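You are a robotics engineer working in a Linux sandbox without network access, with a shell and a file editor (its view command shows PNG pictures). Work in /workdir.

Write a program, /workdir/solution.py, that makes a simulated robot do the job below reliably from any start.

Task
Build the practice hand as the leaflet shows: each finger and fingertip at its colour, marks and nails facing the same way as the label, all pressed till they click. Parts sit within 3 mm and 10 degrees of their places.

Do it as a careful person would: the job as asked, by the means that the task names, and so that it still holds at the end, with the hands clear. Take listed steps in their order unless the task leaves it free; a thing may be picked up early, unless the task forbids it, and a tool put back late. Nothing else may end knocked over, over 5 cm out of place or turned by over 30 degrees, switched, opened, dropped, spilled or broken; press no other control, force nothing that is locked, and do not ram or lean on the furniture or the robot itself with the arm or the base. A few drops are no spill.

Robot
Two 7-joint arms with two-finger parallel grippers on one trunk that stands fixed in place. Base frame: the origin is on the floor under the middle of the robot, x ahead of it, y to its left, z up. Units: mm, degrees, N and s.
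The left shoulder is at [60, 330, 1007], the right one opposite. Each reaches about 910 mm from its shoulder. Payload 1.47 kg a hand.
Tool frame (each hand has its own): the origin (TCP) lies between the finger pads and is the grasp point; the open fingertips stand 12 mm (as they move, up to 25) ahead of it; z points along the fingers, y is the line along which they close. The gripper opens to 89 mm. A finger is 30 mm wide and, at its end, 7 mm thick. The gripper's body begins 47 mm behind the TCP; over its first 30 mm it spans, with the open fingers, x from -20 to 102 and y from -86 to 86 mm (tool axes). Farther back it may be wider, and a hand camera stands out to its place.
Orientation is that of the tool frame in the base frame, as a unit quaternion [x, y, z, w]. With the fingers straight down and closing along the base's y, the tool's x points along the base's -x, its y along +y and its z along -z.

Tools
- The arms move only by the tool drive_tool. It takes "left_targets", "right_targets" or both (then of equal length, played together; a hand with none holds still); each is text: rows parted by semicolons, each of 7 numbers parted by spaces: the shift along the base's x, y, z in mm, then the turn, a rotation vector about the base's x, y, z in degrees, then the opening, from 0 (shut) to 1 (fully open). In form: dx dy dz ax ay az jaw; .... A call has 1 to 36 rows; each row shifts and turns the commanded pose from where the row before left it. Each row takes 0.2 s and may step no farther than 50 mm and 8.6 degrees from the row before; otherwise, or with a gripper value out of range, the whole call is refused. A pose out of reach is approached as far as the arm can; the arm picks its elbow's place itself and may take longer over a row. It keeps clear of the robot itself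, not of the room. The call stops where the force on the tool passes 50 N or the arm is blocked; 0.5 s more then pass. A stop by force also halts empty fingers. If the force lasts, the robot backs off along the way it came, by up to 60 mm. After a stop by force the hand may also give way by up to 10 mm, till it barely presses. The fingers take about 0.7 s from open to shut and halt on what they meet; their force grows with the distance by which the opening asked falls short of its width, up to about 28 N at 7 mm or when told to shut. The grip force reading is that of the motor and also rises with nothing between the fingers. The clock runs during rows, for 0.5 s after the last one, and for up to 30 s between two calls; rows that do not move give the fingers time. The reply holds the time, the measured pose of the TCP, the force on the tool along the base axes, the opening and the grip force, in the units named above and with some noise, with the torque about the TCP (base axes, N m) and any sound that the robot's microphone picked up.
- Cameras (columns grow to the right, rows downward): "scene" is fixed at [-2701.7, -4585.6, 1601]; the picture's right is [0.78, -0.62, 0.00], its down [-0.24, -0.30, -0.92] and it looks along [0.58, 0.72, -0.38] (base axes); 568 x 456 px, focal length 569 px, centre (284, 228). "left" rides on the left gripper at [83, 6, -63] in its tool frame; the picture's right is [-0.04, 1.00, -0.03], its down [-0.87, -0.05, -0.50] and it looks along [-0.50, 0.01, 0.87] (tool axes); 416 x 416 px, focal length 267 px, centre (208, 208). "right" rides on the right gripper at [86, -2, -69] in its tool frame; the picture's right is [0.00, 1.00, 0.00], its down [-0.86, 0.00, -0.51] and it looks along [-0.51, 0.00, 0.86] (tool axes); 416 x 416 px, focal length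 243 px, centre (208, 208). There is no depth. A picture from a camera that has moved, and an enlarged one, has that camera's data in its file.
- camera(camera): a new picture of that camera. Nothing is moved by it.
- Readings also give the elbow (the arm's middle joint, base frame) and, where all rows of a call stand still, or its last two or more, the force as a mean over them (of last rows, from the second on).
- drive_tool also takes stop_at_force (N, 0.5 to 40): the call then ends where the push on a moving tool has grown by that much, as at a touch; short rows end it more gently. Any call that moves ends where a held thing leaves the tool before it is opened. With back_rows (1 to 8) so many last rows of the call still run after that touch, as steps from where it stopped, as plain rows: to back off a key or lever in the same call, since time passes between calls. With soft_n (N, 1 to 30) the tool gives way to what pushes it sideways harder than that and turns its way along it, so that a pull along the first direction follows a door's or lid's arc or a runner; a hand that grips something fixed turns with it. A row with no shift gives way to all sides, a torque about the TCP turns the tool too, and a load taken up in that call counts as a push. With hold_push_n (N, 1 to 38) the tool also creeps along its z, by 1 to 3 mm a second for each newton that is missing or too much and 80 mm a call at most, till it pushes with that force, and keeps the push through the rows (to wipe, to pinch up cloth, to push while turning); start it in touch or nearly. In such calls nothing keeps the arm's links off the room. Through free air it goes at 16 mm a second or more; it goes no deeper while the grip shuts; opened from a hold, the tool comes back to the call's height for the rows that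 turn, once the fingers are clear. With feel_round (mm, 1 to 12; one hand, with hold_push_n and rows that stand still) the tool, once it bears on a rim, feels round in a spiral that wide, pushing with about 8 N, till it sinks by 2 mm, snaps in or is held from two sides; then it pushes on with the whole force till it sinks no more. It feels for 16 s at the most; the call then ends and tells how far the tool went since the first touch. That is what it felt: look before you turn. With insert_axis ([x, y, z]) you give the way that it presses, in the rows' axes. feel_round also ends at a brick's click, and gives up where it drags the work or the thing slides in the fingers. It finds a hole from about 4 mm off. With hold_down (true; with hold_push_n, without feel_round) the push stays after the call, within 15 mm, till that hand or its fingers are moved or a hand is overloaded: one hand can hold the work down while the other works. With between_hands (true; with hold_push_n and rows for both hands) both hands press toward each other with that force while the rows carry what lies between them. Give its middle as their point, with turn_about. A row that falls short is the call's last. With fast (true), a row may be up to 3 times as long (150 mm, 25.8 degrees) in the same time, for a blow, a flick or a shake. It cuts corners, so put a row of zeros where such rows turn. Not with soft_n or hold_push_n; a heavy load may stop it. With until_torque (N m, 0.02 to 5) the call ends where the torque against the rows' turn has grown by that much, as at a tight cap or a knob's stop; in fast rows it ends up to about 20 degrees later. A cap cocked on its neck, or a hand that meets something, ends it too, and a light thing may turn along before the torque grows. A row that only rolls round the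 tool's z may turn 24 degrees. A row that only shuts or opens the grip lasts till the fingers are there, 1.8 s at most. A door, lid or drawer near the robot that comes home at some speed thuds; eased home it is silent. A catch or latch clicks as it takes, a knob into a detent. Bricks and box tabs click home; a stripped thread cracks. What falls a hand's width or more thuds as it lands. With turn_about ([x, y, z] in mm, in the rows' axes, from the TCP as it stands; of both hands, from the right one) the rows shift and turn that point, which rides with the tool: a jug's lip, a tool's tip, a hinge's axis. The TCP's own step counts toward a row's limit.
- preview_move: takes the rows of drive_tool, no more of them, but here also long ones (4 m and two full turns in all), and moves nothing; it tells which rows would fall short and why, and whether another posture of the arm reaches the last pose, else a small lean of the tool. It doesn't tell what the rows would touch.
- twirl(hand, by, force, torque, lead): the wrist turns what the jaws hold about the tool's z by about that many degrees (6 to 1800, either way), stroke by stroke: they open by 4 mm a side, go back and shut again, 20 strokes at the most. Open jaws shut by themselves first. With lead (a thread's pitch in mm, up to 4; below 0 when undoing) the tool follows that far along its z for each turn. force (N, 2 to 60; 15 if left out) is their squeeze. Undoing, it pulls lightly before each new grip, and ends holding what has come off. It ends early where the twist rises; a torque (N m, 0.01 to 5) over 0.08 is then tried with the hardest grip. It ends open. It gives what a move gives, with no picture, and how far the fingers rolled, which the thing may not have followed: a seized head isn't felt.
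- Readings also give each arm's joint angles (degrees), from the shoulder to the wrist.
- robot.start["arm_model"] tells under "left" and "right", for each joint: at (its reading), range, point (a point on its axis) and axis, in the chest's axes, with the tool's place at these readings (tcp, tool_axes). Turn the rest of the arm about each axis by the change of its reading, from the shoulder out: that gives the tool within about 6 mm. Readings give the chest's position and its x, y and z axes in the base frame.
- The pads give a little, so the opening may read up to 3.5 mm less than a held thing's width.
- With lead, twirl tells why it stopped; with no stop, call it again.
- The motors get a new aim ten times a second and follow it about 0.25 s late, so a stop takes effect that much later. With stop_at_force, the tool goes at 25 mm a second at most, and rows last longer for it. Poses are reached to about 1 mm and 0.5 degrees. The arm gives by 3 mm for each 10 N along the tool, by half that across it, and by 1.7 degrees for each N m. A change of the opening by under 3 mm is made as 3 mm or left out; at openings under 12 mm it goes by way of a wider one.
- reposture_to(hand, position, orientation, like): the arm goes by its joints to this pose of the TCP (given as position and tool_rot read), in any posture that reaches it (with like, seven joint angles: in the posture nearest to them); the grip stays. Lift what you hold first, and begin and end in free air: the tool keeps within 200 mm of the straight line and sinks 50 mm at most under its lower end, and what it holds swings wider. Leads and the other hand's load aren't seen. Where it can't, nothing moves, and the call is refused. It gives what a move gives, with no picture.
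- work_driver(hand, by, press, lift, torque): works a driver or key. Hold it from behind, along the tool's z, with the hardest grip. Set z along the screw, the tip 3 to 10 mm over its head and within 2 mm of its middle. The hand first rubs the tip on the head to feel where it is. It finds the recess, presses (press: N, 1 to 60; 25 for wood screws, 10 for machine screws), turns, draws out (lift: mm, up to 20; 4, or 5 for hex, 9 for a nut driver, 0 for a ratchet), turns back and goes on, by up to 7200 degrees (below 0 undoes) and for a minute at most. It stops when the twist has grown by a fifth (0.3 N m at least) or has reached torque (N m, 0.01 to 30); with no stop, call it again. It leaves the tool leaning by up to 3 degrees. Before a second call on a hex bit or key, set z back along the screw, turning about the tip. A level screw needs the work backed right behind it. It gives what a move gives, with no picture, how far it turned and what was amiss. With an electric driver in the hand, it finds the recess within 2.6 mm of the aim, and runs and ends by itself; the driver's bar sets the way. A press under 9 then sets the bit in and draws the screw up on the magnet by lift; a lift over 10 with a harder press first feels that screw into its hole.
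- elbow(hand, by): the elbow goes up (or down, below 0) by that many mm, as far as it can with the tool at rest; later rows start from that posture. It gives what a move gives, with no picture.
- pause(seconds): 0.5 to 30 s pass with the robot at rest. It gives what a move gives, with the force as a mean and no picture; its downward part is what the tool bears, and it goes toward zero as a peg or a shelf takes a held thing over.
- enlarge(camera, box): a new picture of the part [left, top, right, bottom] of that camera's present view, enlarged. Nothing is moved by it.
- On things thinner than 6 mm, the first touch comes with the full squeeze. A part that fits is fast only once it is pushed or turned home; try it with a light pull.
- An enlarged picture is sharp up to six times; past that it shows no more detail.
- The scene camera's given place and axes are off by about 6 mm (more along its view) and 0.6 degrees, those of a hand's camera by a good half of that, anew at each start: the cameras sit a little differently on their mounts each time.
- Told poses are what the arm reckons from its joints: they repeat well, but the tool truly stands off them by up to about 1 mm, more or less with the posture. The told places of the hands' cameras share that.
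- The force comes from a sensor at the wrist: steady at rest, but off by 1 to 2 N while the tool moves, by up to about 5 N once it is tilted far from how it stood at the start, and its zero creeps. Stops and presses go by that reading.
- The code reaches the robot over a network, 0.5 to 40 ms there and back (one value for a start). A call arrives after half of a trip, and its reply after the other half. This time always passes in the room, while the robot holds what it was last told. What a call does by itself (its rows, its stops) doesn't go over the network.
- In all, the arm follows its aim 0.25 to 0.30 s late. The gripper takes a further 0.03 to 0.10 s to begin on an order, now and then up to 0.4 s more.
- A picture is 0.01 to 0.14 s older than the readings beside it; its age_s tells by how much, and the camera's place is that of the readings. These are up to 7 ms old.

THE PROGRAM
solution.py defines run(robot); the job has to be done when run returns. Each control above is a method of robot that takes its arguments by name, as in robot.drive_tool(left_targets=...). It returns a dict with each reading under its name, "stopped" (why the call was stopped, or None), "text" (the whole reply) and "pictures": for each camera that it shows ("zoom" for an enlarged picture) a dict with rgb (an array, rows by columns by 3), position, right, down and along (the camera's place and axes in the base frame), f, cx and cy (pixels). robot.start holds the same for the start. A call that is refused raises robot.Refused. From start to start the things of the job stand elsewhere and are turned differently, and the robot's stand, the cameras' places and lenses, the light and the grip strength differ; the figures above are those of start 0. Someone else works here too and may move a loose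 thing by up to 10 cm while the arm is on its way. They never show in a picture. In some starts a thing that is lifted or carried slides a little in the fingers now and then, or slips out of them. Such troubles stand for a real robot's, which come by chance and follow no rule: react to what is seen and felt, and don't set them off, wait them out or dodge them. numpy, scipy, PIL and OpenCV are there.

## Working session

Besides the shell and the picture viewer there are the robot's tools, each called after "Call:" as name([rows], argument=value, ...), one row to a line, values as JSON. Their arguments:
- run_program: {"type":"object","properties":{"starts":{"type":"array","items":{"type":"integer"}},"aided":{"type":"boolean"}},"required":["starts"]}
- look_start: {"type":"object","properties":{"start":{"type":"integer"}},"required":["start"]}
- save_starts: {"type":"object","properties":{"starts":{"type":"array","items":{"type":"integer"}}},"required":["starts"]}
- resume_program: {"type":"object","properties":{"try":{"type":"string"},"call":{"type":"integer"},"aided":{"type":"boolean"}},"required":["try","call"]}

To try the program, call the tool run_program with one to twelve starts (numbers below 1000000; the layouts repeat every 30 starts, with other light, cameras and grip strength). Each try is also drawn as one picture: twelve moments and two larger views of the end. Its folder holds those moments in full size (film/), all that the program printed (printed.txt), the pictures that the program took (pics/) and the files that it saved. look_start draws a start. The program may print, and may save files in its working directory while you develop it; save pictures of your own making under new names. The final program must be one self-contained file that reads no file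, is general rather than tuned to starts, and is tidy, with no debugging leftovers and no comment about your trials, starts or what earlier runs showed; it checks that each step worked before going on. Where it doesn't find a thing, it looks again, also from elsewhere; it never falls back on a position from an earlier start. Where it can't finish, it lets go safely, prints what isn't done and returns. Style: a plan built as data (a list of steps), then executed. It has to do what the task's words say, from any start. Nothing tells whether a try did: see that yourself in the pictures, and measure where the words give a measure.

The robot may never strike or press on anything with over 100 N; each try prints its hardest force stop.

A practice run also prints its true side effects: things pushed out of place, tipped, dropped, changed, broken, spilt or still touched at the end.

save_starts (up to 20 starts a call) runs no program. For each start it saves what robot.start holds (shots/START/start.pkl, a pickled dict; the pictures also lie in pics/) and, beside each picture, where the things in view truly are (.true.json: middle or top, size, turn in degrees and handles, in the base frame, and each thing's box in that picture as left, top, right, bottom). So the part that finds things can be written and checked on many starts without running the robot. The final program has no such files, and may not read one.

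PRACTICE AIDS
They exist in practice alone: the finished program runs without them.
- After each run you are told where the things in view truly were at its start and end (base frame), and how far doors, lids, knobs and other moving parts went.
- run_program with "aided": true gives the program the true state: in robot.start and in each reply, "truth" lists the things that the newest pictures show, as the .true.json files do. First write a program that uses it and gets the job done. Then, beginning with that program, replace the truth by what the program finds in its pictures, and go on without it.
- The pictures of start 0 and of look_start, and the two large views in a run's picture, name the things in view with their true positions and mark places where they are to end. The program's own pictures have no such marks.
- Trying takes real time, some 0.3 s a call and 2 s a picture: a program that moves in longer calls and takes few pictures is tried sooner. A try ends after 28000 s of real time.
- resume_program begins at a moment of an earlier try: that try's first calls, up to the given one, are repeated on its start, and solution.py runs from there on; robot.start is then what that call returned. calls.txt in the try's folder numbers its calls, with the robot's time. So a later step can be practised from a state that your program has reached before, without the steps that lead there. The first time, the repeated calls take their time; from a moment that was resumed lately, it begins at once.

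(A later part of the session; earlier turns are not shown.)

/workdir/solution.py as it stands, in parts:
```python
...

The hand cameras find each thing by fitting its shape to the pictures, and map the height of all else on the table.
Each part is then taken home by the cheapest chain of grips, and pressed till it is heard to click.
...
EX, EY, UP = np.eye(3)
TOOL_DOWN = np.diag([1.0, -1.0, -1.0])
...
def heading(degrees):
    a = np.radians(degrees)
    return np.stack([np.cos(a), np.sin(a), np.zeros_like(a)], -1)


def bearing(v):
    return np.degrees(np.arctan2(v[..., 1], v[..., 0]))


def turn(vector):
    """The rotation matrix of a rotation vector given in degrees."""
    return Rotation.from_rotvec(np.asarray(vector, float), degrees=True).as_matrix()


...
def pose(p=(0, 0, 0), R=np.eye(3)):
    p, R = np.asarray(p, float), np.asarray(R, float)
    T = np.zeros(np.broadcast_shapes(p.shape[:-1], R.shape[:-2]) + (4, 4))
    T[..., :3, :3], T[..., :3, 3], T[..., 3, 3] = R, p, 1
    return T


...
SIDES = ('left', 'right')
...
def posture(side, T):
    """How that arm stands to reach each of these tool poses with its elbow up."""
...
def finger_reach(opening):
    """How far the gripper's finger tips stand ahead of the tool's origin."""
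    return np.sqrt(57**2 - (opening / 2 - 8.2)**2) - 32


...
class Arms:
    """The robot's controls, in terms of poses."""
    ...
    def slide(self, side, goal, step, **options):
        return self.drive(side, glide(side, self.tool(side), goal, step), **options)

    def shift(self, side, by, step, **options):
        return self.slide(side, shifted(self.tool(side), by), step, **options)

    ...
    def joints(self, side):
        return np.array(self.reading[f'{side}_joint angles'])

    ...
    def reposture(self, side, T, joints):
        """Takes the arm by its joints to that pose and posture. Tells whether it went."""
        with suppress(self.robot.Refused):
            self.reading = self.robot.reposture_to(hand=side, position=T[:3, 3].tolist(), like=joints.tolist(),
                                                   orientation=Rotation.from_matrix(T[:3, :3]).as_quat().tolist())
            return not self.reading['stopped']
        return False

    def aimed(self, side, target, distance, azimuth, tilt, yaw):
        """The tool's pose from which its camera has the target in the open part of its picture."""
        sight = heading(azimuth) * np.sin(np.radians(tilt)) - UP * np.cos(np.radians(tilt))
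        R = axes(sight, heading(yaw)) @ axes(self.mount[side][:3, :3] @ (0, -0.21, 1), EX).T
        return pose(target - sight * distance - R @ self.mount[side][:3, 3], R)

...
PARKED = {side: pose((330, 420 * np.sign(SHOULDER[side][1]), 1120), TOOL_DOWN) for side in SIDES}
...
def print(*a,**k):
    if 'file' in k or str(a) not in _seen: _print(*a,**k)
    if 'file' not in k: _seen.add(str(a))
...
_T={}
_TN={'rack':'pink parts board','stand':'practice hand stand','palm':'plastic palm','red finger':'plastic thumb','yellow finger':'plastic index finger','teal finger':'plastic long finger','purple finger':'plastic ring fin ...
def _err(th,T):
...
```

```bash
cd /workdir && for r in 042 043 044 045; do echo "== $r"; tail -22 runs/${r}_start28/solution.py | cut -c1-170 | grep -v '^$' | tail -14; head -c 1500 runs/${r}_start28/printed.txt; done; grep -n "limit\|blocked" runs/050_start83/log.txt | cut -c1-220
```

```text
== 042
        r=robot.drive_tool(**{side+'_targets':';'.join([f'0 0 {dz/n} 0 0 {az/n} 0']*n+['0 0 0 0 0 0 0']*3)},**k)
        print(dz,az,r[side+'_position'],'F',r[side+'_wrist_force'],'T',r[side+'_torque'],r[side+'_opening'],r['stopped'])
    def pic():
        r=robot.camera(camera=side)
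        print([(t['name'],t['centre'],t['yaw'],t['tilt']) for t in r['truth'] if t['name'] in('pink parts board','plastic long finger')])
    pic()
    for k in range(6): go(1.5)
    pic()
    go(-9,n=4)
    for k in range(4): go(0,3)
    pic()
    go(0,-12,n=4)
    for k in range(4): go(0,-3)
    pic()
left [329.2, 419.5, 1121.1] [1.0, 0.0, -0.001, 0.003] [-0.6, 0.4, 0.1] [-0.08, -0.08, 0.0] [329.2, 419.5, 1121.1]
[('plastic long finger', [654.0, -329.0, 818.0], -4.0, 7), ('pink parts board', [620.0, -232.0, 786.0], -94.0, 4)]
1.5 0 [329.4, 419.5, 1122.5] F [-0.6, 0.3, 0.1] T [-0.07, -0.09, 0.0] 0.0 None
1.5 0 [329.3, 419.5, 1123.4] F [-0.6, 0.5, 0.2] T [-0.1, -0.09, 0.0] 0.0 None
1.5 0 [329.0, 419.5, 1125.7] F [-0.6, 0.4, 0.0] T [-0.07, -0.09, 0.0] 0.0 None
1.5 0 [328.8, 419.5, 1126.7] F [-0.6, 0.5, 0.0] T [-0.09, -0.09, -0.01] 0.0 None
1.5 0 [329.1, 419.5, 1129.0] F [-0.7, 0.4, 0.0] T [-0.07, -0.11, 0.0] 0.0 None
1.5 0 [329.1, 419.6, 1129.7] F [-0.6, 0.4, 0.0] T [-0.07, -0.09, 0.0] 0.0 None
[('plastic long finger', [654.0, -329.0, 818.0], -4.0, 7), ('pink parts board', [620.0, -232.0, 786.0], -94.0, 4)]
-9 0 [329.1, 419.4, 1121.4] F [-0.7, 0.4, 0.0] T [-0.07, -0.12, 0.0] 0.0 None
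0 3 [329.1, 419.5, 1121.4] F [-0.6, 0.6, 0.1] T [-0.11, -0.1, 0.0] 0.0 None
0 3 [329.0, 419.6, 1121.5] F [-0.7, 0.5, 0.0] T [-0.09, -0.1, 0.01] 0.0 None
0 3 [329.0, 419.8, 1121.6] F [-0.7, 0.4, 0.1] T [-0.08, -0.11, 0.01] 0.0 None
0 3 [329.0, 419.8, 1121.6] F [-0.8, 0.4, 0.1] T [-0.08, -0.12, 0.02] 0.0 None
[('plastic long finger', [654.0, -329.0, 818.0], -4.0, 7), ('pink parts board', [620.0, -232.0, 786.0], -94.0, 4)]
0 -12 [329.0, 419.3, 1121.4] F [-0.8, 0.5, 0.1] T [-0.09, -0.12, 0.0] 0.0 None
0 -3 [329.2, 419.6, 1121.3] F [-0.5, 0.5, 0.1] T [-0.09, -0.08, 0.01] 0.0 None
0 -3 [329.2, 419.6, 1== 043
        r=robot.drive_tool(**{side+'_targets':';'.join([f'0 0 {dz/n} 0 0 {az/n} 0']*n+['0 0 0 0 0 0 0']*3)},**k)
        print(dz,az,r[side+'_position'],'F',r[side+'_wrist_force'],'T',r[side+'_torque'],r[side+'_opening'],r['stopped'])
    def pic():
        r=robot.camera(camera=side)
        print([(t['name'],t['centre'],t['yaw'],t['tilt']) for t in r['truth'] if t['name'] in('pink parts board','plastic long finger')])
    pic()
    for k in range(6): go(1.5)
    pic()
    go(-9,n=4)
    for k in range(4): go(0,3)
    pic()
    go(0,-12,n=4)
    for k in range(4): go(0,-3)
    pic()
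right [718.6, -358.0, 845.2] [0.956, 0.294, -0.002, -0.003] [-0.1, 0.4, 0.1] [0.03, 0.02, -0.02] [329.2, 419.6, 1121.1]
[('plastic long finger', [726.0, -354.0, 814.0], -8.0, 0), ('pink parts board', [700.0, -249.0, 776.0], -98.0, 0)]
1.5 0 [718.6, -358.0, 845.2] F [0.6, 0.3, -2.0] T [-0.01, 0.03, -0.02] 16.8 None
1.5 0 [718.6, -358.2, 847.4] F [-0.3, 0.4, -2.9] T [-0.02, 0.04, -0.03] 16.8 None
1.5 0 [718.5, -358.1, 848.5] F [0.0, 0.3, -3.0] T [0.01, 0.02, -0.02] 16.8 None
1.5 0 [718.5, -358.0, 849.6] F [0.0, 0.1, -2.9] T [0.03, 0.03, -0.02] 16.8 None
1.5 0 [718.4, -358.0, 851.9] F [-0.1, 0.5, -3.2] T [0.0, 0.04, -0.03] 16.8 None
1.5 0 [718.3, -358.0, 853.1] F [0.1, 0.4, -3.0] T [0.01, 0.08, -0.02] 16.8 None
[('plastic long finger', [726.0, -353.0, 822.0], -8.0, 0), ('pink parts board', [700.0, -249.0, 781.0], -98.0, 2)]
-9 0 [718.9, -358.4, 845.6] F [-0.1, 0.0, -0.2] T [0.02, 0.04, 0.02] 16.8 None
0 3 [718.9, -358.8, 845.6] F [0.3, -0.6, -0.1] T [-0.01, 0.01, -0.25] 16.8 None
0 3 [718.8, -358.9, 845.6] F [2.1, -1.0, -0.7] T [-0.1, -0.06, -0.32] 16.8 None
0 3 [718.7, -358.9, 845.6] F [2.7, -1.2, -1.0] T [-0.07, 0.02, -0.33] 17.3 None
0 3 [718.6, -358.5, 845.6] F [0.1, -1.0, -0.1] T [-0.08, -0.04, -0.28] 17.3 None
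[('plastic long finger', [726.0, -352.0, 814.0], -7.0, 1), ('pink parts board', [699.0, -249.0, 776.0], -97.0, 0)]
0 -12 [717.9, -357.2, 845.5] F [-2.4, 1.1, 0.4] T [0.07, 0.05, 0.35] 16.8 None
0 -3 [717.8, -357.2, 845.5] F [-2.1, 1.5, 0.4] T [0.11, 0.07, 0.3] 17.3 N== 044
import numpy as np
def run(robot):
    side='right'
    def rows(R,**k):
        r=robot.drive_tool(**{side+'_targets':';'.join([' '.join('%.2f'%v for v in x)+' 0' for x in R]+['0 0 0 0 0 0 0']*3)},**k)
        t={t['name']:t for t in robot.camera(camera=side)['truth']}
        print(r[side+'_position'],'F',r[side+'_wrist_force'],'T',r[side+'_torque'],r[side+'_opening'],r['stopped'],*[(t[n]['centre'],t[n]['tilt']) for n in ('plastic long
        return r
    ax=np.array([0,0,0,.99,-.139,0])
    rows([[0,0,2,0,0,0]]*2)
    for s in 1,1,-1,-1,-1,-1,1,1: rows([ax*2*s]*2,turn_about=[7.4,4.5,-66])
    for k in range(8):
        r=rows([ax*4*s for s in (1,1,-1,-1,-1,-1,1,1)]*4,turn_about=[7.4,4.5,-66])
        if r[side+'_wrist_force'][2]>-2.3: rows([[0,0,1.5,0,0,0]]*2)
[718.2, -358.3, 848.1] F [0.1, 0.6, -3.0] T [-0.08, 0.04, -0.03] 16.8 None ([726.0, -354.0, 817.0], 0) ([700.0, -249.0, 778.0], 1)
[718.4, -363.2, 847.6] F [-0.4, -0.3, -3.1] T [-0.12, -0.1, 0.02] 16.8 None ([726.0, -357.0, 817.0], 2) ([700.0, -252.0, 778.0], 1)
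[717.6, -367.8, 847.4] F [-0.1, -0.5, -3.6] T [-0.19, -0.13, 0.01] 16.8 None ([726.0, -360.0, 817.0], 4) ([700.0, -253.0, 778.0], 1)
[717.7, -363.1, 846.8] F [0.2, -1.5, -2.8] T [-0.11, 0.01, 0.01] 16.8 None ([726.0, -357.0, 816.0], 2) ([700.0, -252.0, 777.0], 0)
[718.5, -357.7, 847.0] F [0.5, -0.4, -2.9] T [-0.02, 0.09, 0.01] 16.8 None ([726.0, -354.0, 815.0], 1) ([700.0, -250.0, 777.0], 0)
[719.3, -354.0, 847.6] F [0.0, -0.5, -2.6] T [-0.07, 0.07, 0.02] 16.8 None ([727.0, -352.0, 816.0], 4) ([700.0, -250.0, 777.0], 0)
[719.7, -349.8, 847.8] F [0.6, -1.4, -2.5] T [-0.01, 0.13, 0.0] 16.8 None ([727.0, -350.0, 816.0], 7) ([700.0, -249.0, 777.0], 0)
[719.7, -353.9, 847.5] F [-0.4, -0.4, -2.9] T [-0.06, -0.04, 0.02] 16.8 None ([727.0, -352.0, 815.0], 4) ([700.0, -249.0, 777.0], 0)
[719.0, -358.6, 847.1] F [-0.1, -0.1, -2.9] T [-0.02, 0.0, 0.06] 16.8 None ([726.0, -354.0, 815.0], 1) ([701.0, -251.0, 777.0], 0)
[719.2, -357.6, 848.1] F [-0.5, 2.3, 1.8] T [0.13, -0.08, 0.12] 16.8 None ([727.0, -353.0, 815.0], 0) ([701.0, -249.0, 776.0], 0)
[718.9, -358.7, 850.0] F [-0.3, -0.2, -3.0] T [-0.08, 0.08, 0.08] 16.8 None ([726.0, -354.0, 817.0], 0) ([701.0, -250.0, 777.0], 0)
[719.1, -358.7, 850.6] F [-0.3, -1.0, -2.7] T [-0.12, -== 045
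import numpy as np
def run(robot):
    side='right'; last=[robot.start]
    def rows(R,**k):
        r=last[0]=robot.drive_tool(**{side+'_targets':';'.join([' '.join('%.2f'%v for v in x)+' 0' for x in R]+['0 0 0 0 0 0 0']*3)},**k)
        t={t['name']:t for t in robot.camera(camera=side)['truth']}
        print(str([r[side+'_wrist_force'],r[side+'_torque'],r[side+'_opening'],r['stopped'] or '',*[(*map(int,t[n]['centre']),t[n]['tilt']) for n in ('plastic long finger
        return r
    ax=np.array([-.139*.07,-.99*.07,0.02,.99,-.139,0])
    f=np.array([726-1.25,-353.5-8.9,785])
    for k in range(9): rows([ax*2]*3,turn_about=(f-last[0][side+'_position']).tolist())
    for k in range(3): rows([[0,0,1.5,0,0,0]]*2)
[[-1.0,2.8,-0.4],[-0.05,-0.13,0.11],16.8,'',(726,-357,814,3),(699,-251,776,0)]
[[0.9,1.1,-0.3],[-0.27,-0.16,0.04],17.3,'',(725,-361,815,7),(699,-253,776,0)]
[[-0.6,1.4,0.8],[-0.32,-0.06,0.0],17.3,'',(725,-365,815,12),(698,-253,776,0)]
[[-1.3,1.7,1.7],[-0.47,-0.12,0.0],17.3,'',(725,-368,815,18),(697,-254,777,0)]
[[-1.3,1.7,2.3],[-0.53,-0.09,-0.05],17.3,'',(724,-372,815,23),(697,-254,779,1)]
[[0.2,2.0,3.4],[-0.5,-0.04,-0.07],17.3,'',(724,-375,815,29),(697,-254,780,2)]
[[-1.1,2.3,5.5],[-0.44,0.01,-0.07],17.3,'',(724,-378,814,35),(697,-255,783,3)]
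[[-2.1,1.7,7.5],[-0.42,0.1,-0.05],17.3,'',(723,-382,814,40),(696,-255,785,4)]
[[-2.0,1.5,9.7],[-0.36,0.05,-0.08],17.3,'',(723,-385,813,46),(696,-256,788,5)]
[[2.2,2.8,2.8],[-0.3,-0.09,-0.15],17.3,'',(723,-384,811,46),(696,-255,777,0)]
[[2.1,0.6,-0.3],[-0.19,-0.1,-0.17],17.3,'',(722,-385,811,47),(695,-255,776,0)]
[[0.6,0.7,-0.2],[-0.2,0.01,-0.05],17.3,'',(721,-385,815,47),(695,-255,778,1)]
508: 1634 c694    REPOSTURE [  9 -19   0 118  -3  36 -87] got [  6   4   3 135  -4   6 -87] [608.8, 236.0, 927.6] stopped (left hand): the force on the tool passed its limit at 61 N (the readings are from after the stop)
```

```bash
cd /workdir && cat > dev/x_top.py <<'E'


def run(robot):
    np.set_printoptions(precision=1,suppress=True)
    A=Arms(robot); side='right'
    for s in SIDES:
        A.shift(s,(PARKED[s]-A.tool(s))[2,3]*UP,40); A.reposture(s,PARKED[s],posture(s,PARKED[s]).joints[0])
    A.slide(side,A.aimed(side,np.array([680,-280,770.]),330,0,5,0),40)
    def truth(): return {t['name']:t for t in robot.camera(camera=side)['truth']}
    T=truth(); R=T['pink parts board']
    name,L=[(n,L) for n,L in (('plastic long finger',59),('plastic little finger',39)) if T[n]['tilt']<5 and abs(np.sin(np.radians(T[n]['yaw']-R['yaw'])))>.7][0]
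    way=heading(R['yaw']*1.); c=np.array(T[name]['centre']); foot=np.append(c[:2],R['centre'][2]+9.5)
    lean=LEANS[int(robot.start['pictures']['left']['f']*10)%len(LEANS)]; print(name,'lean',lean)
    side_axis=np.cross(UP,way); Rt=turn(-lean*side_axis)@turn((bearing(way)+YAW)*UP)@TOOL_DOWN
    def tool(a,press):
        Ra=turn(a*side_axis); base=foot+a/8*way+9*np.sin(np.radians(a))*UP
        pts=base+np.array([-1.9*way+(L+8.9)*UP,-8*way+L*UP])@Ra.T
        p=pts[0]+Rt[:,2]*min((pts[1]-pts[0])@Rt[:,2],0)
        return pose(p-press*UP-finger_reach(0)*Rt[:,2]-4*turn(-lean*side_axis)@way,Rt)
    A.jaw[side]=0; A.slide(side,tool(0,-40),30); A.slide(side,tool(0,-6),8)
    A.slide(side,tool(0,4),1.5,stop_at_force=3); dz=(A.tool(side)-tool(0,0))[2,3]; print('touch',dz); foot[2]+=dz
    for a in (0,8,16,24,32,40,48,54,60,66,72,80):
        st=A.slide(side,tool(a,7*max(1-a/50,0)),1.5,stop_at_force=35); T=truth()
        print(a,A.reading['right_wrist_force'],st or '',*[(*map(int,T[n]['centre']),T[n]['tilt']) for n in (name,'pink parts board') if n in T])
    A.shift(side,30*UP,5,still=6); T=truth(); print(*[(*map(int,T[n]['centre']),T[n]['tilt']) for n in (name,'pink parts board') if n in T])
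E
cat src/[a-k]*.py dev/x_top.py > solution.py; echo "LEANS=[15]; YAW=0" >> solution.py; sed -n 496,515p runs/050_start83/log.txt | cut -c1-200; grep -E "^(68[4-9]|69[0-9]) " runs/050_start83/trace.txt
```

```text
 1594 c677   inhand v144 0.45 d[-0.7  0.  -0. ] r[-0.7  3.  -2.7] err[ 0  0 -1]
 1594 c677   refine purple finger d[ 0.   0.  -0.3] r[-0.   0.   0.3]
 1599 c679   feel 7.9 {'beyond': 2, 'slow': 30} off [ 0.4 -0.1  7.9] F [-0.3  0.7  0.5]
 1602 c680   push 10  moved [-0.2  0.3 -3.4] 0.3deg F [-0.1  0.9  9.6] op 16.8
 1602 c681    ! ['heard: snap']
 1605 c681   push 16  moved [-0.4  0.1 -4.2] 0.6deg F [-0.4  1.  15.3] op 16.8
 1609 c682   push 3  moved [0.1 0.  0.1] 0.6deg F [1.9 0.4 2.8] op 16.8
 1610 c683   jaw 33 -> 32.5 F [ 0.2  0.4 -0.4]
 1612 c684 DONE purple tip
 1614 c686   jaw 0 -> 0.0 F [-0.1  0.3  0. ]
 1624 c688   feel None {'beyond': 0} off [-0.   0.4  0.5] F [-0.5  0.1  0.1]
 1633 c692  HUNT stand [672.3 220.7 790.2]
 1634 c694    REPOSTURE [  9 -19   0 118  -3  36 -87] got [  6   4   3 135  -4   6 -87] [608.8, 236.0, 927.6] stopped (left hand): the force on the tool passed its limit at 61 N (the readings are from
 1638 c696   jaw 89 -> 88.4 F [-0.4  0.1  0. ]
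 1652 c703   see v147 stand 0.70  d[3.2 0.7 0.6] r[0.1 0.1 0.3] 
 1652 c703  PUSHED stand [ 7.9 -1.4  0. ] [ 5.  -1.6  0.6]
 1668 c709   see v150 stand 0.69  d[-0.7 -0.2  0.3] r[-0.  -0.   0.1] 
 1668 c710    REPOSTURE [  8  -7   6 116 -15  51 126] got [  6  -7   9 116 -15  51 126] [576.9, 234.9, 1063.5] 
 1676 c711    REPOSTURE [ 14   5   0  91   0  83 113] got [  6   6   9  92  -1  83 114] [550.3, 206.2, 1083.0] 
684 drive left [651.3, 224.9, 1028.6] [ 8 28  3 68 -1 86  1] [-0.2, 0.9, -0.4] 32.5
685 drive left [651.5, 225.1, 1035.3] [ 8 29  3 66 -1 87  1] [0.1, 0.4, 0.1] 32.5
686 drive left [651.5, 225.1, 1035.8] [ 8 29  3 66 -1 87  1] [-0.1, 0.3, 0.0] 0.0
687 drive left [567.2, 239.7, 829.6] [  7  12   2 143  -4  -5 -87] [-0.5, 0.0, 0.2] 0.0
688 drive left [567.3, 239.7, 795.0] [ 11  18  -2 143  -4 -11 -86] [-0.5, 0.1, 0.1] 0.0
689 drive left [586.5, 236.0, 794.5] [  8  20   0 138  -6  -8 -86] [-10.5, 1.3, 4.3] 0.0
690 drive left [591.4, 235.0, 793.9] [ 10  21  -1 137  -5  -8 -85] [-10.3, 1.4, 4.0] 0.0
691 drive left [578.9, 237.2, 794.0] [ 10  20  -1 140  -5 -10 -85] [-0.2, -0.1, -0.3] 0.0
692 drive left [578.8, 236.8, 824.0] [  9  14   0 141  -6  -6 -85] [-0.7, 0.4, 0.1] 0.0
693 drive left [578.3, 237.0, 832.5] [  8  13   1 141  -6  -4 -85] [-0.3, 0.3, 0.1] 0.0
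694 repos left [608.8, 236.0, 927.6] [  6   4   3 135  -4   6 -87] [-4.7, -0.6, -1.4] 0.3
695 drive left [609.8, 235.8, 1011.4] [  6  -4   4 129  -1  20 -89] [-0.6, 0.5, 0.1] 0.0
696 drive left [609.9, 235.8, 1011.4] [  6  -4   4 129  -1  20 -89] [-0.4, 0.1, 0.0] 88.4
697 drive left [650.0, 197.0, 970.2] [ 11  27   7  81 -15  73 -97] [0.1, 0.7, -0.2] 88.4
699 drive left [650.6, 198.0, 978.7] [ 11  27   7  80 -15  74 -98] [0.4, 0.5, -0.5] 88.4
```

Call:
run_program(starts=[82,88], aided=true)

```text
start 82: the program crashed; ended at 0 s after 0 calls; force stops 0; side effects: none; picture: runs/051_start82/film.png
truly, at the start (base frame, mm): practice hand stand middle [679.0, -3.0, 792.0], turned 144.0 degrees; plastic palm middle [729.0, 217.0, 791.0], turned 60.0 degrees; plastic thumb middle [659.0, -216.0, 783.0], turned -16.0 degrees; plastic index finger middle [779.0, -203.0, 777.0], turned 125.0 degrees; plastic long finger middle [684.0, -345.0, 816.0], turned -97.0 degrees; plastic ring finger middle [703.0, -196.0, 813.0], turned 85.0 degrees; plastic little finger middle [696.0, -246.0, 806.0], turned 173.0 degrees; red fingertip middle [576.0, -254.0, 783.0], turned -179.0 degrees; yellow fingertip middle [633.0, -383.0, 777.0], turned -100.0 degrees; teal fingertip middle [581.0, -170.0, 783.0], turned -118.0 degrees; purple fingertip middle [591.0, -136.0, 783.0], turned -5.0 degrees; pink fingertip middle [617.0, -236.0, 792.0], turned -97.0 degrees; pink parts board middle [657.0, -241.0, 778.0], turned -97.0 degrees; grey parts board middle [747.0, 168.0, 778.0], turned -104.0 degrees
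truly, at the end (base frame, mm): practice hand stand middle [679.0, -3.0, 792.0], turned 144.0 degrees; plastic palm middle [729.0, 217.0, 791.0], turned 60.0 degrees; plastic thumb middle [659.0, -216.0, 783.0], turned -16.0 degrees; plastic index finger middle [779.0, -203.0, 777.0], turned 125.0 degrees; plastic long finger middle [684.0, -345.0, 816.0], turned -97.0 degrees; plastic ring finger middle [703.0, -196.0, 813.0], turned 85.0 degrees; plastic little finger middle [696.0, -246.0, 806.0], turned 173.0 degrees; red fingertip middle [576.0, -254.0, 783.0], turned -179.0 degrees; yellow fingertip middle [633.0, -383.0, 777.0], turned -100.0 degrees; teal fingertip middle [581.0, -170.0, 783.0], turned -118.0 degrees; purple fingertip middle [591.0, -136.0, 783.0], turned -5.0 degrees; pink fingertip middle [617.0, -236.0, 792.0], turned -97.0 degrees; pink parts board middle [657.0, -241.0, 778.0], turned -97.0 degrees; grey parts board middle [747.0, 168.0, 778.0], turned -104.0 degrees
Traceback (most recent call last):
  File "solution.py", line 1705, in run
    A.shift(s,(PARKED[s]-A.tool(s))[2,3]*UP,40); A.reposture(s,PARKED[s],posture(s,PARKED[s]).joints[0])
               ^^^^^^
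NameError: name 'PARKED' is not defined

start 88: the program crashed; ended at 0 s after 0 calls; force stops 0; side effects: none; picture: runs/051_start88/film.png
truly, at the start (base frame, mm): practice hand stand middle [666.0, -2.0, 790.0], turned -43.0 degrees; plastic palm middle [719.0, 117.0, 829.0], turned -14.0 degrees; plastic thumb middle [597.0, -231.0, 775.0], turned 143.0 degrees; plastic index finger middle [803.0, -142.0, 781.0], turned 48.0 degrees; plastic long finger middle [726.0, -353.0, 814.0], turned -8.0 degrees; plastic ring finger middle [746.0, -205.0, 811.0], turned -98.0 degrees; plastic little finger middle [710.0, -249.0, 781.0], turned -29.0 degrees; red fingertip middle [694.0, -300.0, 781.0], turned -119.0 degrees; yellow fingertip middle [637.0, -196.0, 781.0], turned 157.0 degrees; teal fingertip middle [641.0, -116.0, 781.0], turned 104.0 degrees; purple fingertip middle [663.0, -322.0, 781.0], turned 18.0 degrees; pink fingertip middle [670.0, -231.0, 781.0], turned -151.0 degrees; pink parts board middle [700.0, -249.0, 776.0], turned -98.0 degrees
truly, at the end (base frame, mm): practice hand stand middle [666.0, -2.0, 790.0], turned -43.0 degrees; plastic palm middle [719.0, 117.0, 829.0], turned -14.0 degrees; plastic thumb middle [597.0, -231.0, 775.0], turned 143.0 degrees; plastic index finger middle [803.0, -142.0, 781.0], turned 48.0 degrees; plastic long finger middle [726.0, -353.0, 814.0], turned -8.0 degrees; plastic ring finger middle [746.0, -205.0, 811.0], turned -98.0 degrees; plastic little finger middle [710.0, -249.0, 781.0], turned -29.0 degrees; red fingertip middle [694.0, -300.0, 781.0], turned -119.0 degrees; yellow fingertip middle [637.0, -196.0, 781.0], turned 157.0 degrees; teal fingertip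 middle [641.0, -116.0, 781.0], turned 104.0 degrees; purple fingertip middle [663.0, -322.0, 781.0], turned 18.0 degrees; pink fingertip middle [670.0, -231.0, 781.0], turned -151.0 degrees; pink parts board middle [700.0, -249.0, 776.0], turned -98.0 degrees
Traceback (most recent call last):
  File "solution.py", line 1705, in run
    A.shift(s,(PARKED[s]-A.tool(s))[2,3]*UP,40); A.reposture(s,PARKED[s],posture(s,PARKED[s]).joints[0])
               ^^^^^^
NameError: name 'PARKED' is not defined
```

```bash
cd /workdir && cat src/[a-l]*.py dev/x_top.py > solution.py; echo "LEANS=[15]; YAW=0" >> solution.py; python3 -c "import ast;ast.parse(open('solution.py').read())"
```

```text
(no output)
```

Call:
run_program(starts=[82,88], aided=true)

```text
start 82: the program ran to its end; ended at 54 s after 35 calls; force stops 1, the hardest at 155 N; side effects: none; picture: runs/052_start82/film.png
truly, at the start (base frame, mm): practice hand stand middle [679.0, -3.0, 792.0], turned 144.0 degrees; plastic palm middle [729.0, 217.0, 791.0], turned 60.0 degrees; plastic thumb middle [659.0, -216.0, 783.0], turned -16.0 degrees; plastic index finger middle [779.0, -203.0, 777.0], turned 125.0 degrees; plastic long finger middle [684.0, -345.0, 816.0], turned -97.0 degrees; plastic ring finger middle [703.0, -196.0, 813.0], turned 85.0 degrees; plastic little finger middle [696.0, -246.0, 806.0], turned 173.0 degrees; red fingertip middle [576.0, -254.0, 783.0], turned -179.0 degrees; yellow fingertip middle [633.0, -383.0, 777.0], turned -100.0 degrees; teal fingertip middle [581.0, -170.0, 783.0], turned -118.0 degrees; purple fingertip middle [591.0, -136.0, 783.0], turned -5.0 degrees; pink fingertip middle [617.0, -236.0, 792.0], turned -97.0 degrees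; pink parts board middle [657.0, -241.0, 778.0], turned -97.0 degrees; grey parts board middle [747.0, 168.0, 778.0], turned -104.0 degrees
truly, at the end (base frame, mm): practice hand stand middle [679.0, -3.0, 792.0], turned 144.0 degrees; plastic palm middle [729.0, 217.0, 791.0], turned 60.0 degrees; plastic thumb middle [659.0, -228.0, 783.0], turned -17.0 degrees; plastic index finger middle [779.0, -203.0, 777.0], turned 125.0 degrees; plastic long finger middle [684.0, -358.0, 816.0], turned -97.0 degrees; plastic ring finger middle [703.0, -209.0, 813.0], turned 85.0 degrees; plastic little finger middle [831.0, -222.0, 777.0], turned 32.0 degrees; red fingertip middle [577.0, -266.0, 783.0], turned -179.0 degrees; yellow fingertip middle [632.0, -394.0, 777.0], turned -97.0 degrees; teal fingertip middle [582.0, -182.0, 783.0], turned -119.0 degrees; purple fingertip middle [592.0, -148.0, 783.0], turned -5.0 degrees; pink fingertip middle [617.0, -248.0, 792.0], turned -97.0 degrees; pink parts board middle [658.0, -254.0, 778.0], turned -97.0 degrees; gel brush middle [820.0, -142.0, 773.0], turned -100.0 degrees; gel brush middle [853.0, -146.0, 773.0], turned -95.0 degrees; gel brush middle [887.0, -151.0, 773.0], turned -97.0 degrees
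plastic little finger lean 15
touch -0.6401640881510957
0 [-5.7, -0.5, 10.2]  (697, -245, 806, 0) (657, -241, 778, 0)
8 [-3.2, 6.3, 13.9]  (697, -246, 806, 1) (657, -241, 778, 0)
16 [-0.6, 12.7, 16.5]  (696, -249, 806, 6) (657, -242, 778, 0)
24 [-1.4, 10.6, 20.1]  (697, -262, 807, 14) (658, -252, 778, 0)
32 [2.6, 10.8, 25.2]  (696, -264, 807, 18) (658, -253, 778, 0)
40 [3.2, 12.0, 31.0]  (696, -266, 808, 24) (658, -253, 778, 0)
48 [-1.9, -0.3, 2.8] stopped in row 9 (right hand): the arm was blocked; the commanded pose is now the measured one (696, -270, 808, 31) (657, -253, 778, 0)
54 [0.7, 3.0, 9.5]  (695, -271, 808, 32) (657, -253, 778, 0)
60 [-0.8, 5.3, 18.2]  (695, -272, 807, 36) (657, -253, 778, 0)
66 [-1.3, 6.0, 28.7]  (695, -274, 807, 42) (657, -253, 778, 0)
72 [-1.5, 1.9, 38.7]  (695, -278, 806, 52) (658, -254, 778, 0)
80 [0.8, -0.6, 3.7] stopped in row 4 (right hand): the force on the tool passed its limit at 155 N (the readings are from after the stop); the commanded pose is now the measured one (817, -232, 777, 91) (658, -254, 778, 0)
(831, -222, 777, 91) (658, -254, 778, 0)

start 88: the program ran to its end; ended at 53 s after 35 calls; force stops 0; side effects: none; picture: runs/052_start88/film.png
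truly, at the start (base frame, mm): practice hand stand middle [666.0, -2.0, 790.0], turned -43.0 degrees; plastic palm middle [719.0, 117.0, 829.0], turned -14.0 degrees; plastic thumb middle [597.0, -231.0, 775.0], turned 143.0 degrees; plastic index finger middle [803.0, -142.0, 781.0], turned 48.0 degrees; plastic long finger middle [726.0, -353.0, 814.0], turned -8.0 degrees; plastic ring finger middle [746.0, -205.0, 811.0], turned -98.0 degrees; plastic little finger middle [710.0, -249.0, 781.0], turned -29.0 degrees; red fingertip middle [694.0, -300.0, 781.0], turned -119.0 degrees; yellow fingertip middle [637.0, -196.0, 781.0], turned 157.0 degrees; teal fingertip middle [641.0, -116.0, 781.0], turned 104.0 degrees; purple fingertip middle [663.0, -322.0, 781.0], turned 18.0 degrees; pink fingertip middle [670.0, -231.0, 781.0], turned -151.0 degrees; pink parts board middle [700.0, -249.0, 776.0], turned -98.0 degrees
truly, at the end (base frame, mm): practice hand stand middle [666.0, -2.0, 790.0], turned -43.0 degrees; plastic palm middle [719.0, 117.0, 829.0], turned -14.0 degrees; plastic thumb middle [597.0, -231.0, 775.0], turned 143.0 degrees; plastic long finger middle [685.0, -409.0, 779.0], turned 155.0 degrees; plastic ring finger middle [747.0, -208.0, 811.0], turned -98.0 degrees; plastic little finger middle [708.0, -251.0, 782.0], turned 118.0 degrees; red fingertip middle [695.0, -303.0, 781.0], turned -119.0 degrees; yellow fingertip middle [639.0, -198.0, 781.0], turned 157.0 degrees; teal fingertip middle [634.0, -108.0, 775.0], turned 127.0 degrees; purple fingertip middle [664.0, -325.0, 781.0], turned 17.0 degrees; pink fingertip middle [671.0, -234.0, 781.0], turned -151.0 degrees; cotton pad middle [863.0, -404.0, 770.0], its own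 corners [[831.0, -377.0, 770.0], [835.0, -427.0, 770.0], [895.0, -431.0, 770.0], [892.0, -381.0, 770.0]], 100% lying open; pink parts board middle [701.0, -251.0, 776.0], turned -98.0 degrees; cotton pad middle [872.0, -336.0, 771.0], its own corners [[845.0, -304.0, 770.0], [840.0, -353.0, 770.0], [899.0, -368.0, 770.0], [904.0, -318.0, 770.0]], 100% lying open; instrument tray middle [804.0, -575.0, 782.0], turned -157.0 degrees; acetone dispenser middle [956.0, -404.0, 807.0], turned -81.0 degrees
truly, parts that move: acetone pump slides from 0 (shut) to 8 (open) mm: -0 at the start, -0 to -0 on the way, -0 at the end
plastic long finger lean 15
touch -0.24016408815100476
0 [-2.3, 0.4, 8.8]  (726, -353, 814, 0) (700, -249, 776, 0)
8 [-3.2, 6.6, 14.1]  (726, -355, 814, 3) (700, -249, 776, 0)
16 [-1.2, 11.1, 18.4]  (725, -361, 815, 12) (700, -250, 778, 1)
24 [-1.0, 8.2, 23.7]  (725, -370, 817, 26) (700, -252, 788, 5)
32 [-0.3, 6.0, 27.2]  (724, -374, 816, 33) (700, -252, 788, 5)
40 [1.6, 3.6, 28.9]  (723, -378, 815, 40) (701, -252, 787, 4)
48 [1.6, 4.9, 30.2]  (723, -380, 812, 45) (701, -252, 778, 1)
54 [0.6, 0.6, 3.3]  (685, -409, 779, 96) (701, -251, 776, 0)
60 [0.2, -0.1, -0.1]  (685, -409, 779, 97) (701, -251, 776, 0)
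66 [0.2, -0.2, 0.1]  (685, -409, 779, 97) (701, -251, 776, 0)
72 [0.1, 0.0, -0.2]  (685, -409, 779, 97) (701, -251, 776, 0)
80 [0.2, 0.0, -0.1]  (685, -409, 779, 97) (701, -251, 776, 0)
(685, -409, 779, 97) (701, -251, 776, 0)
```

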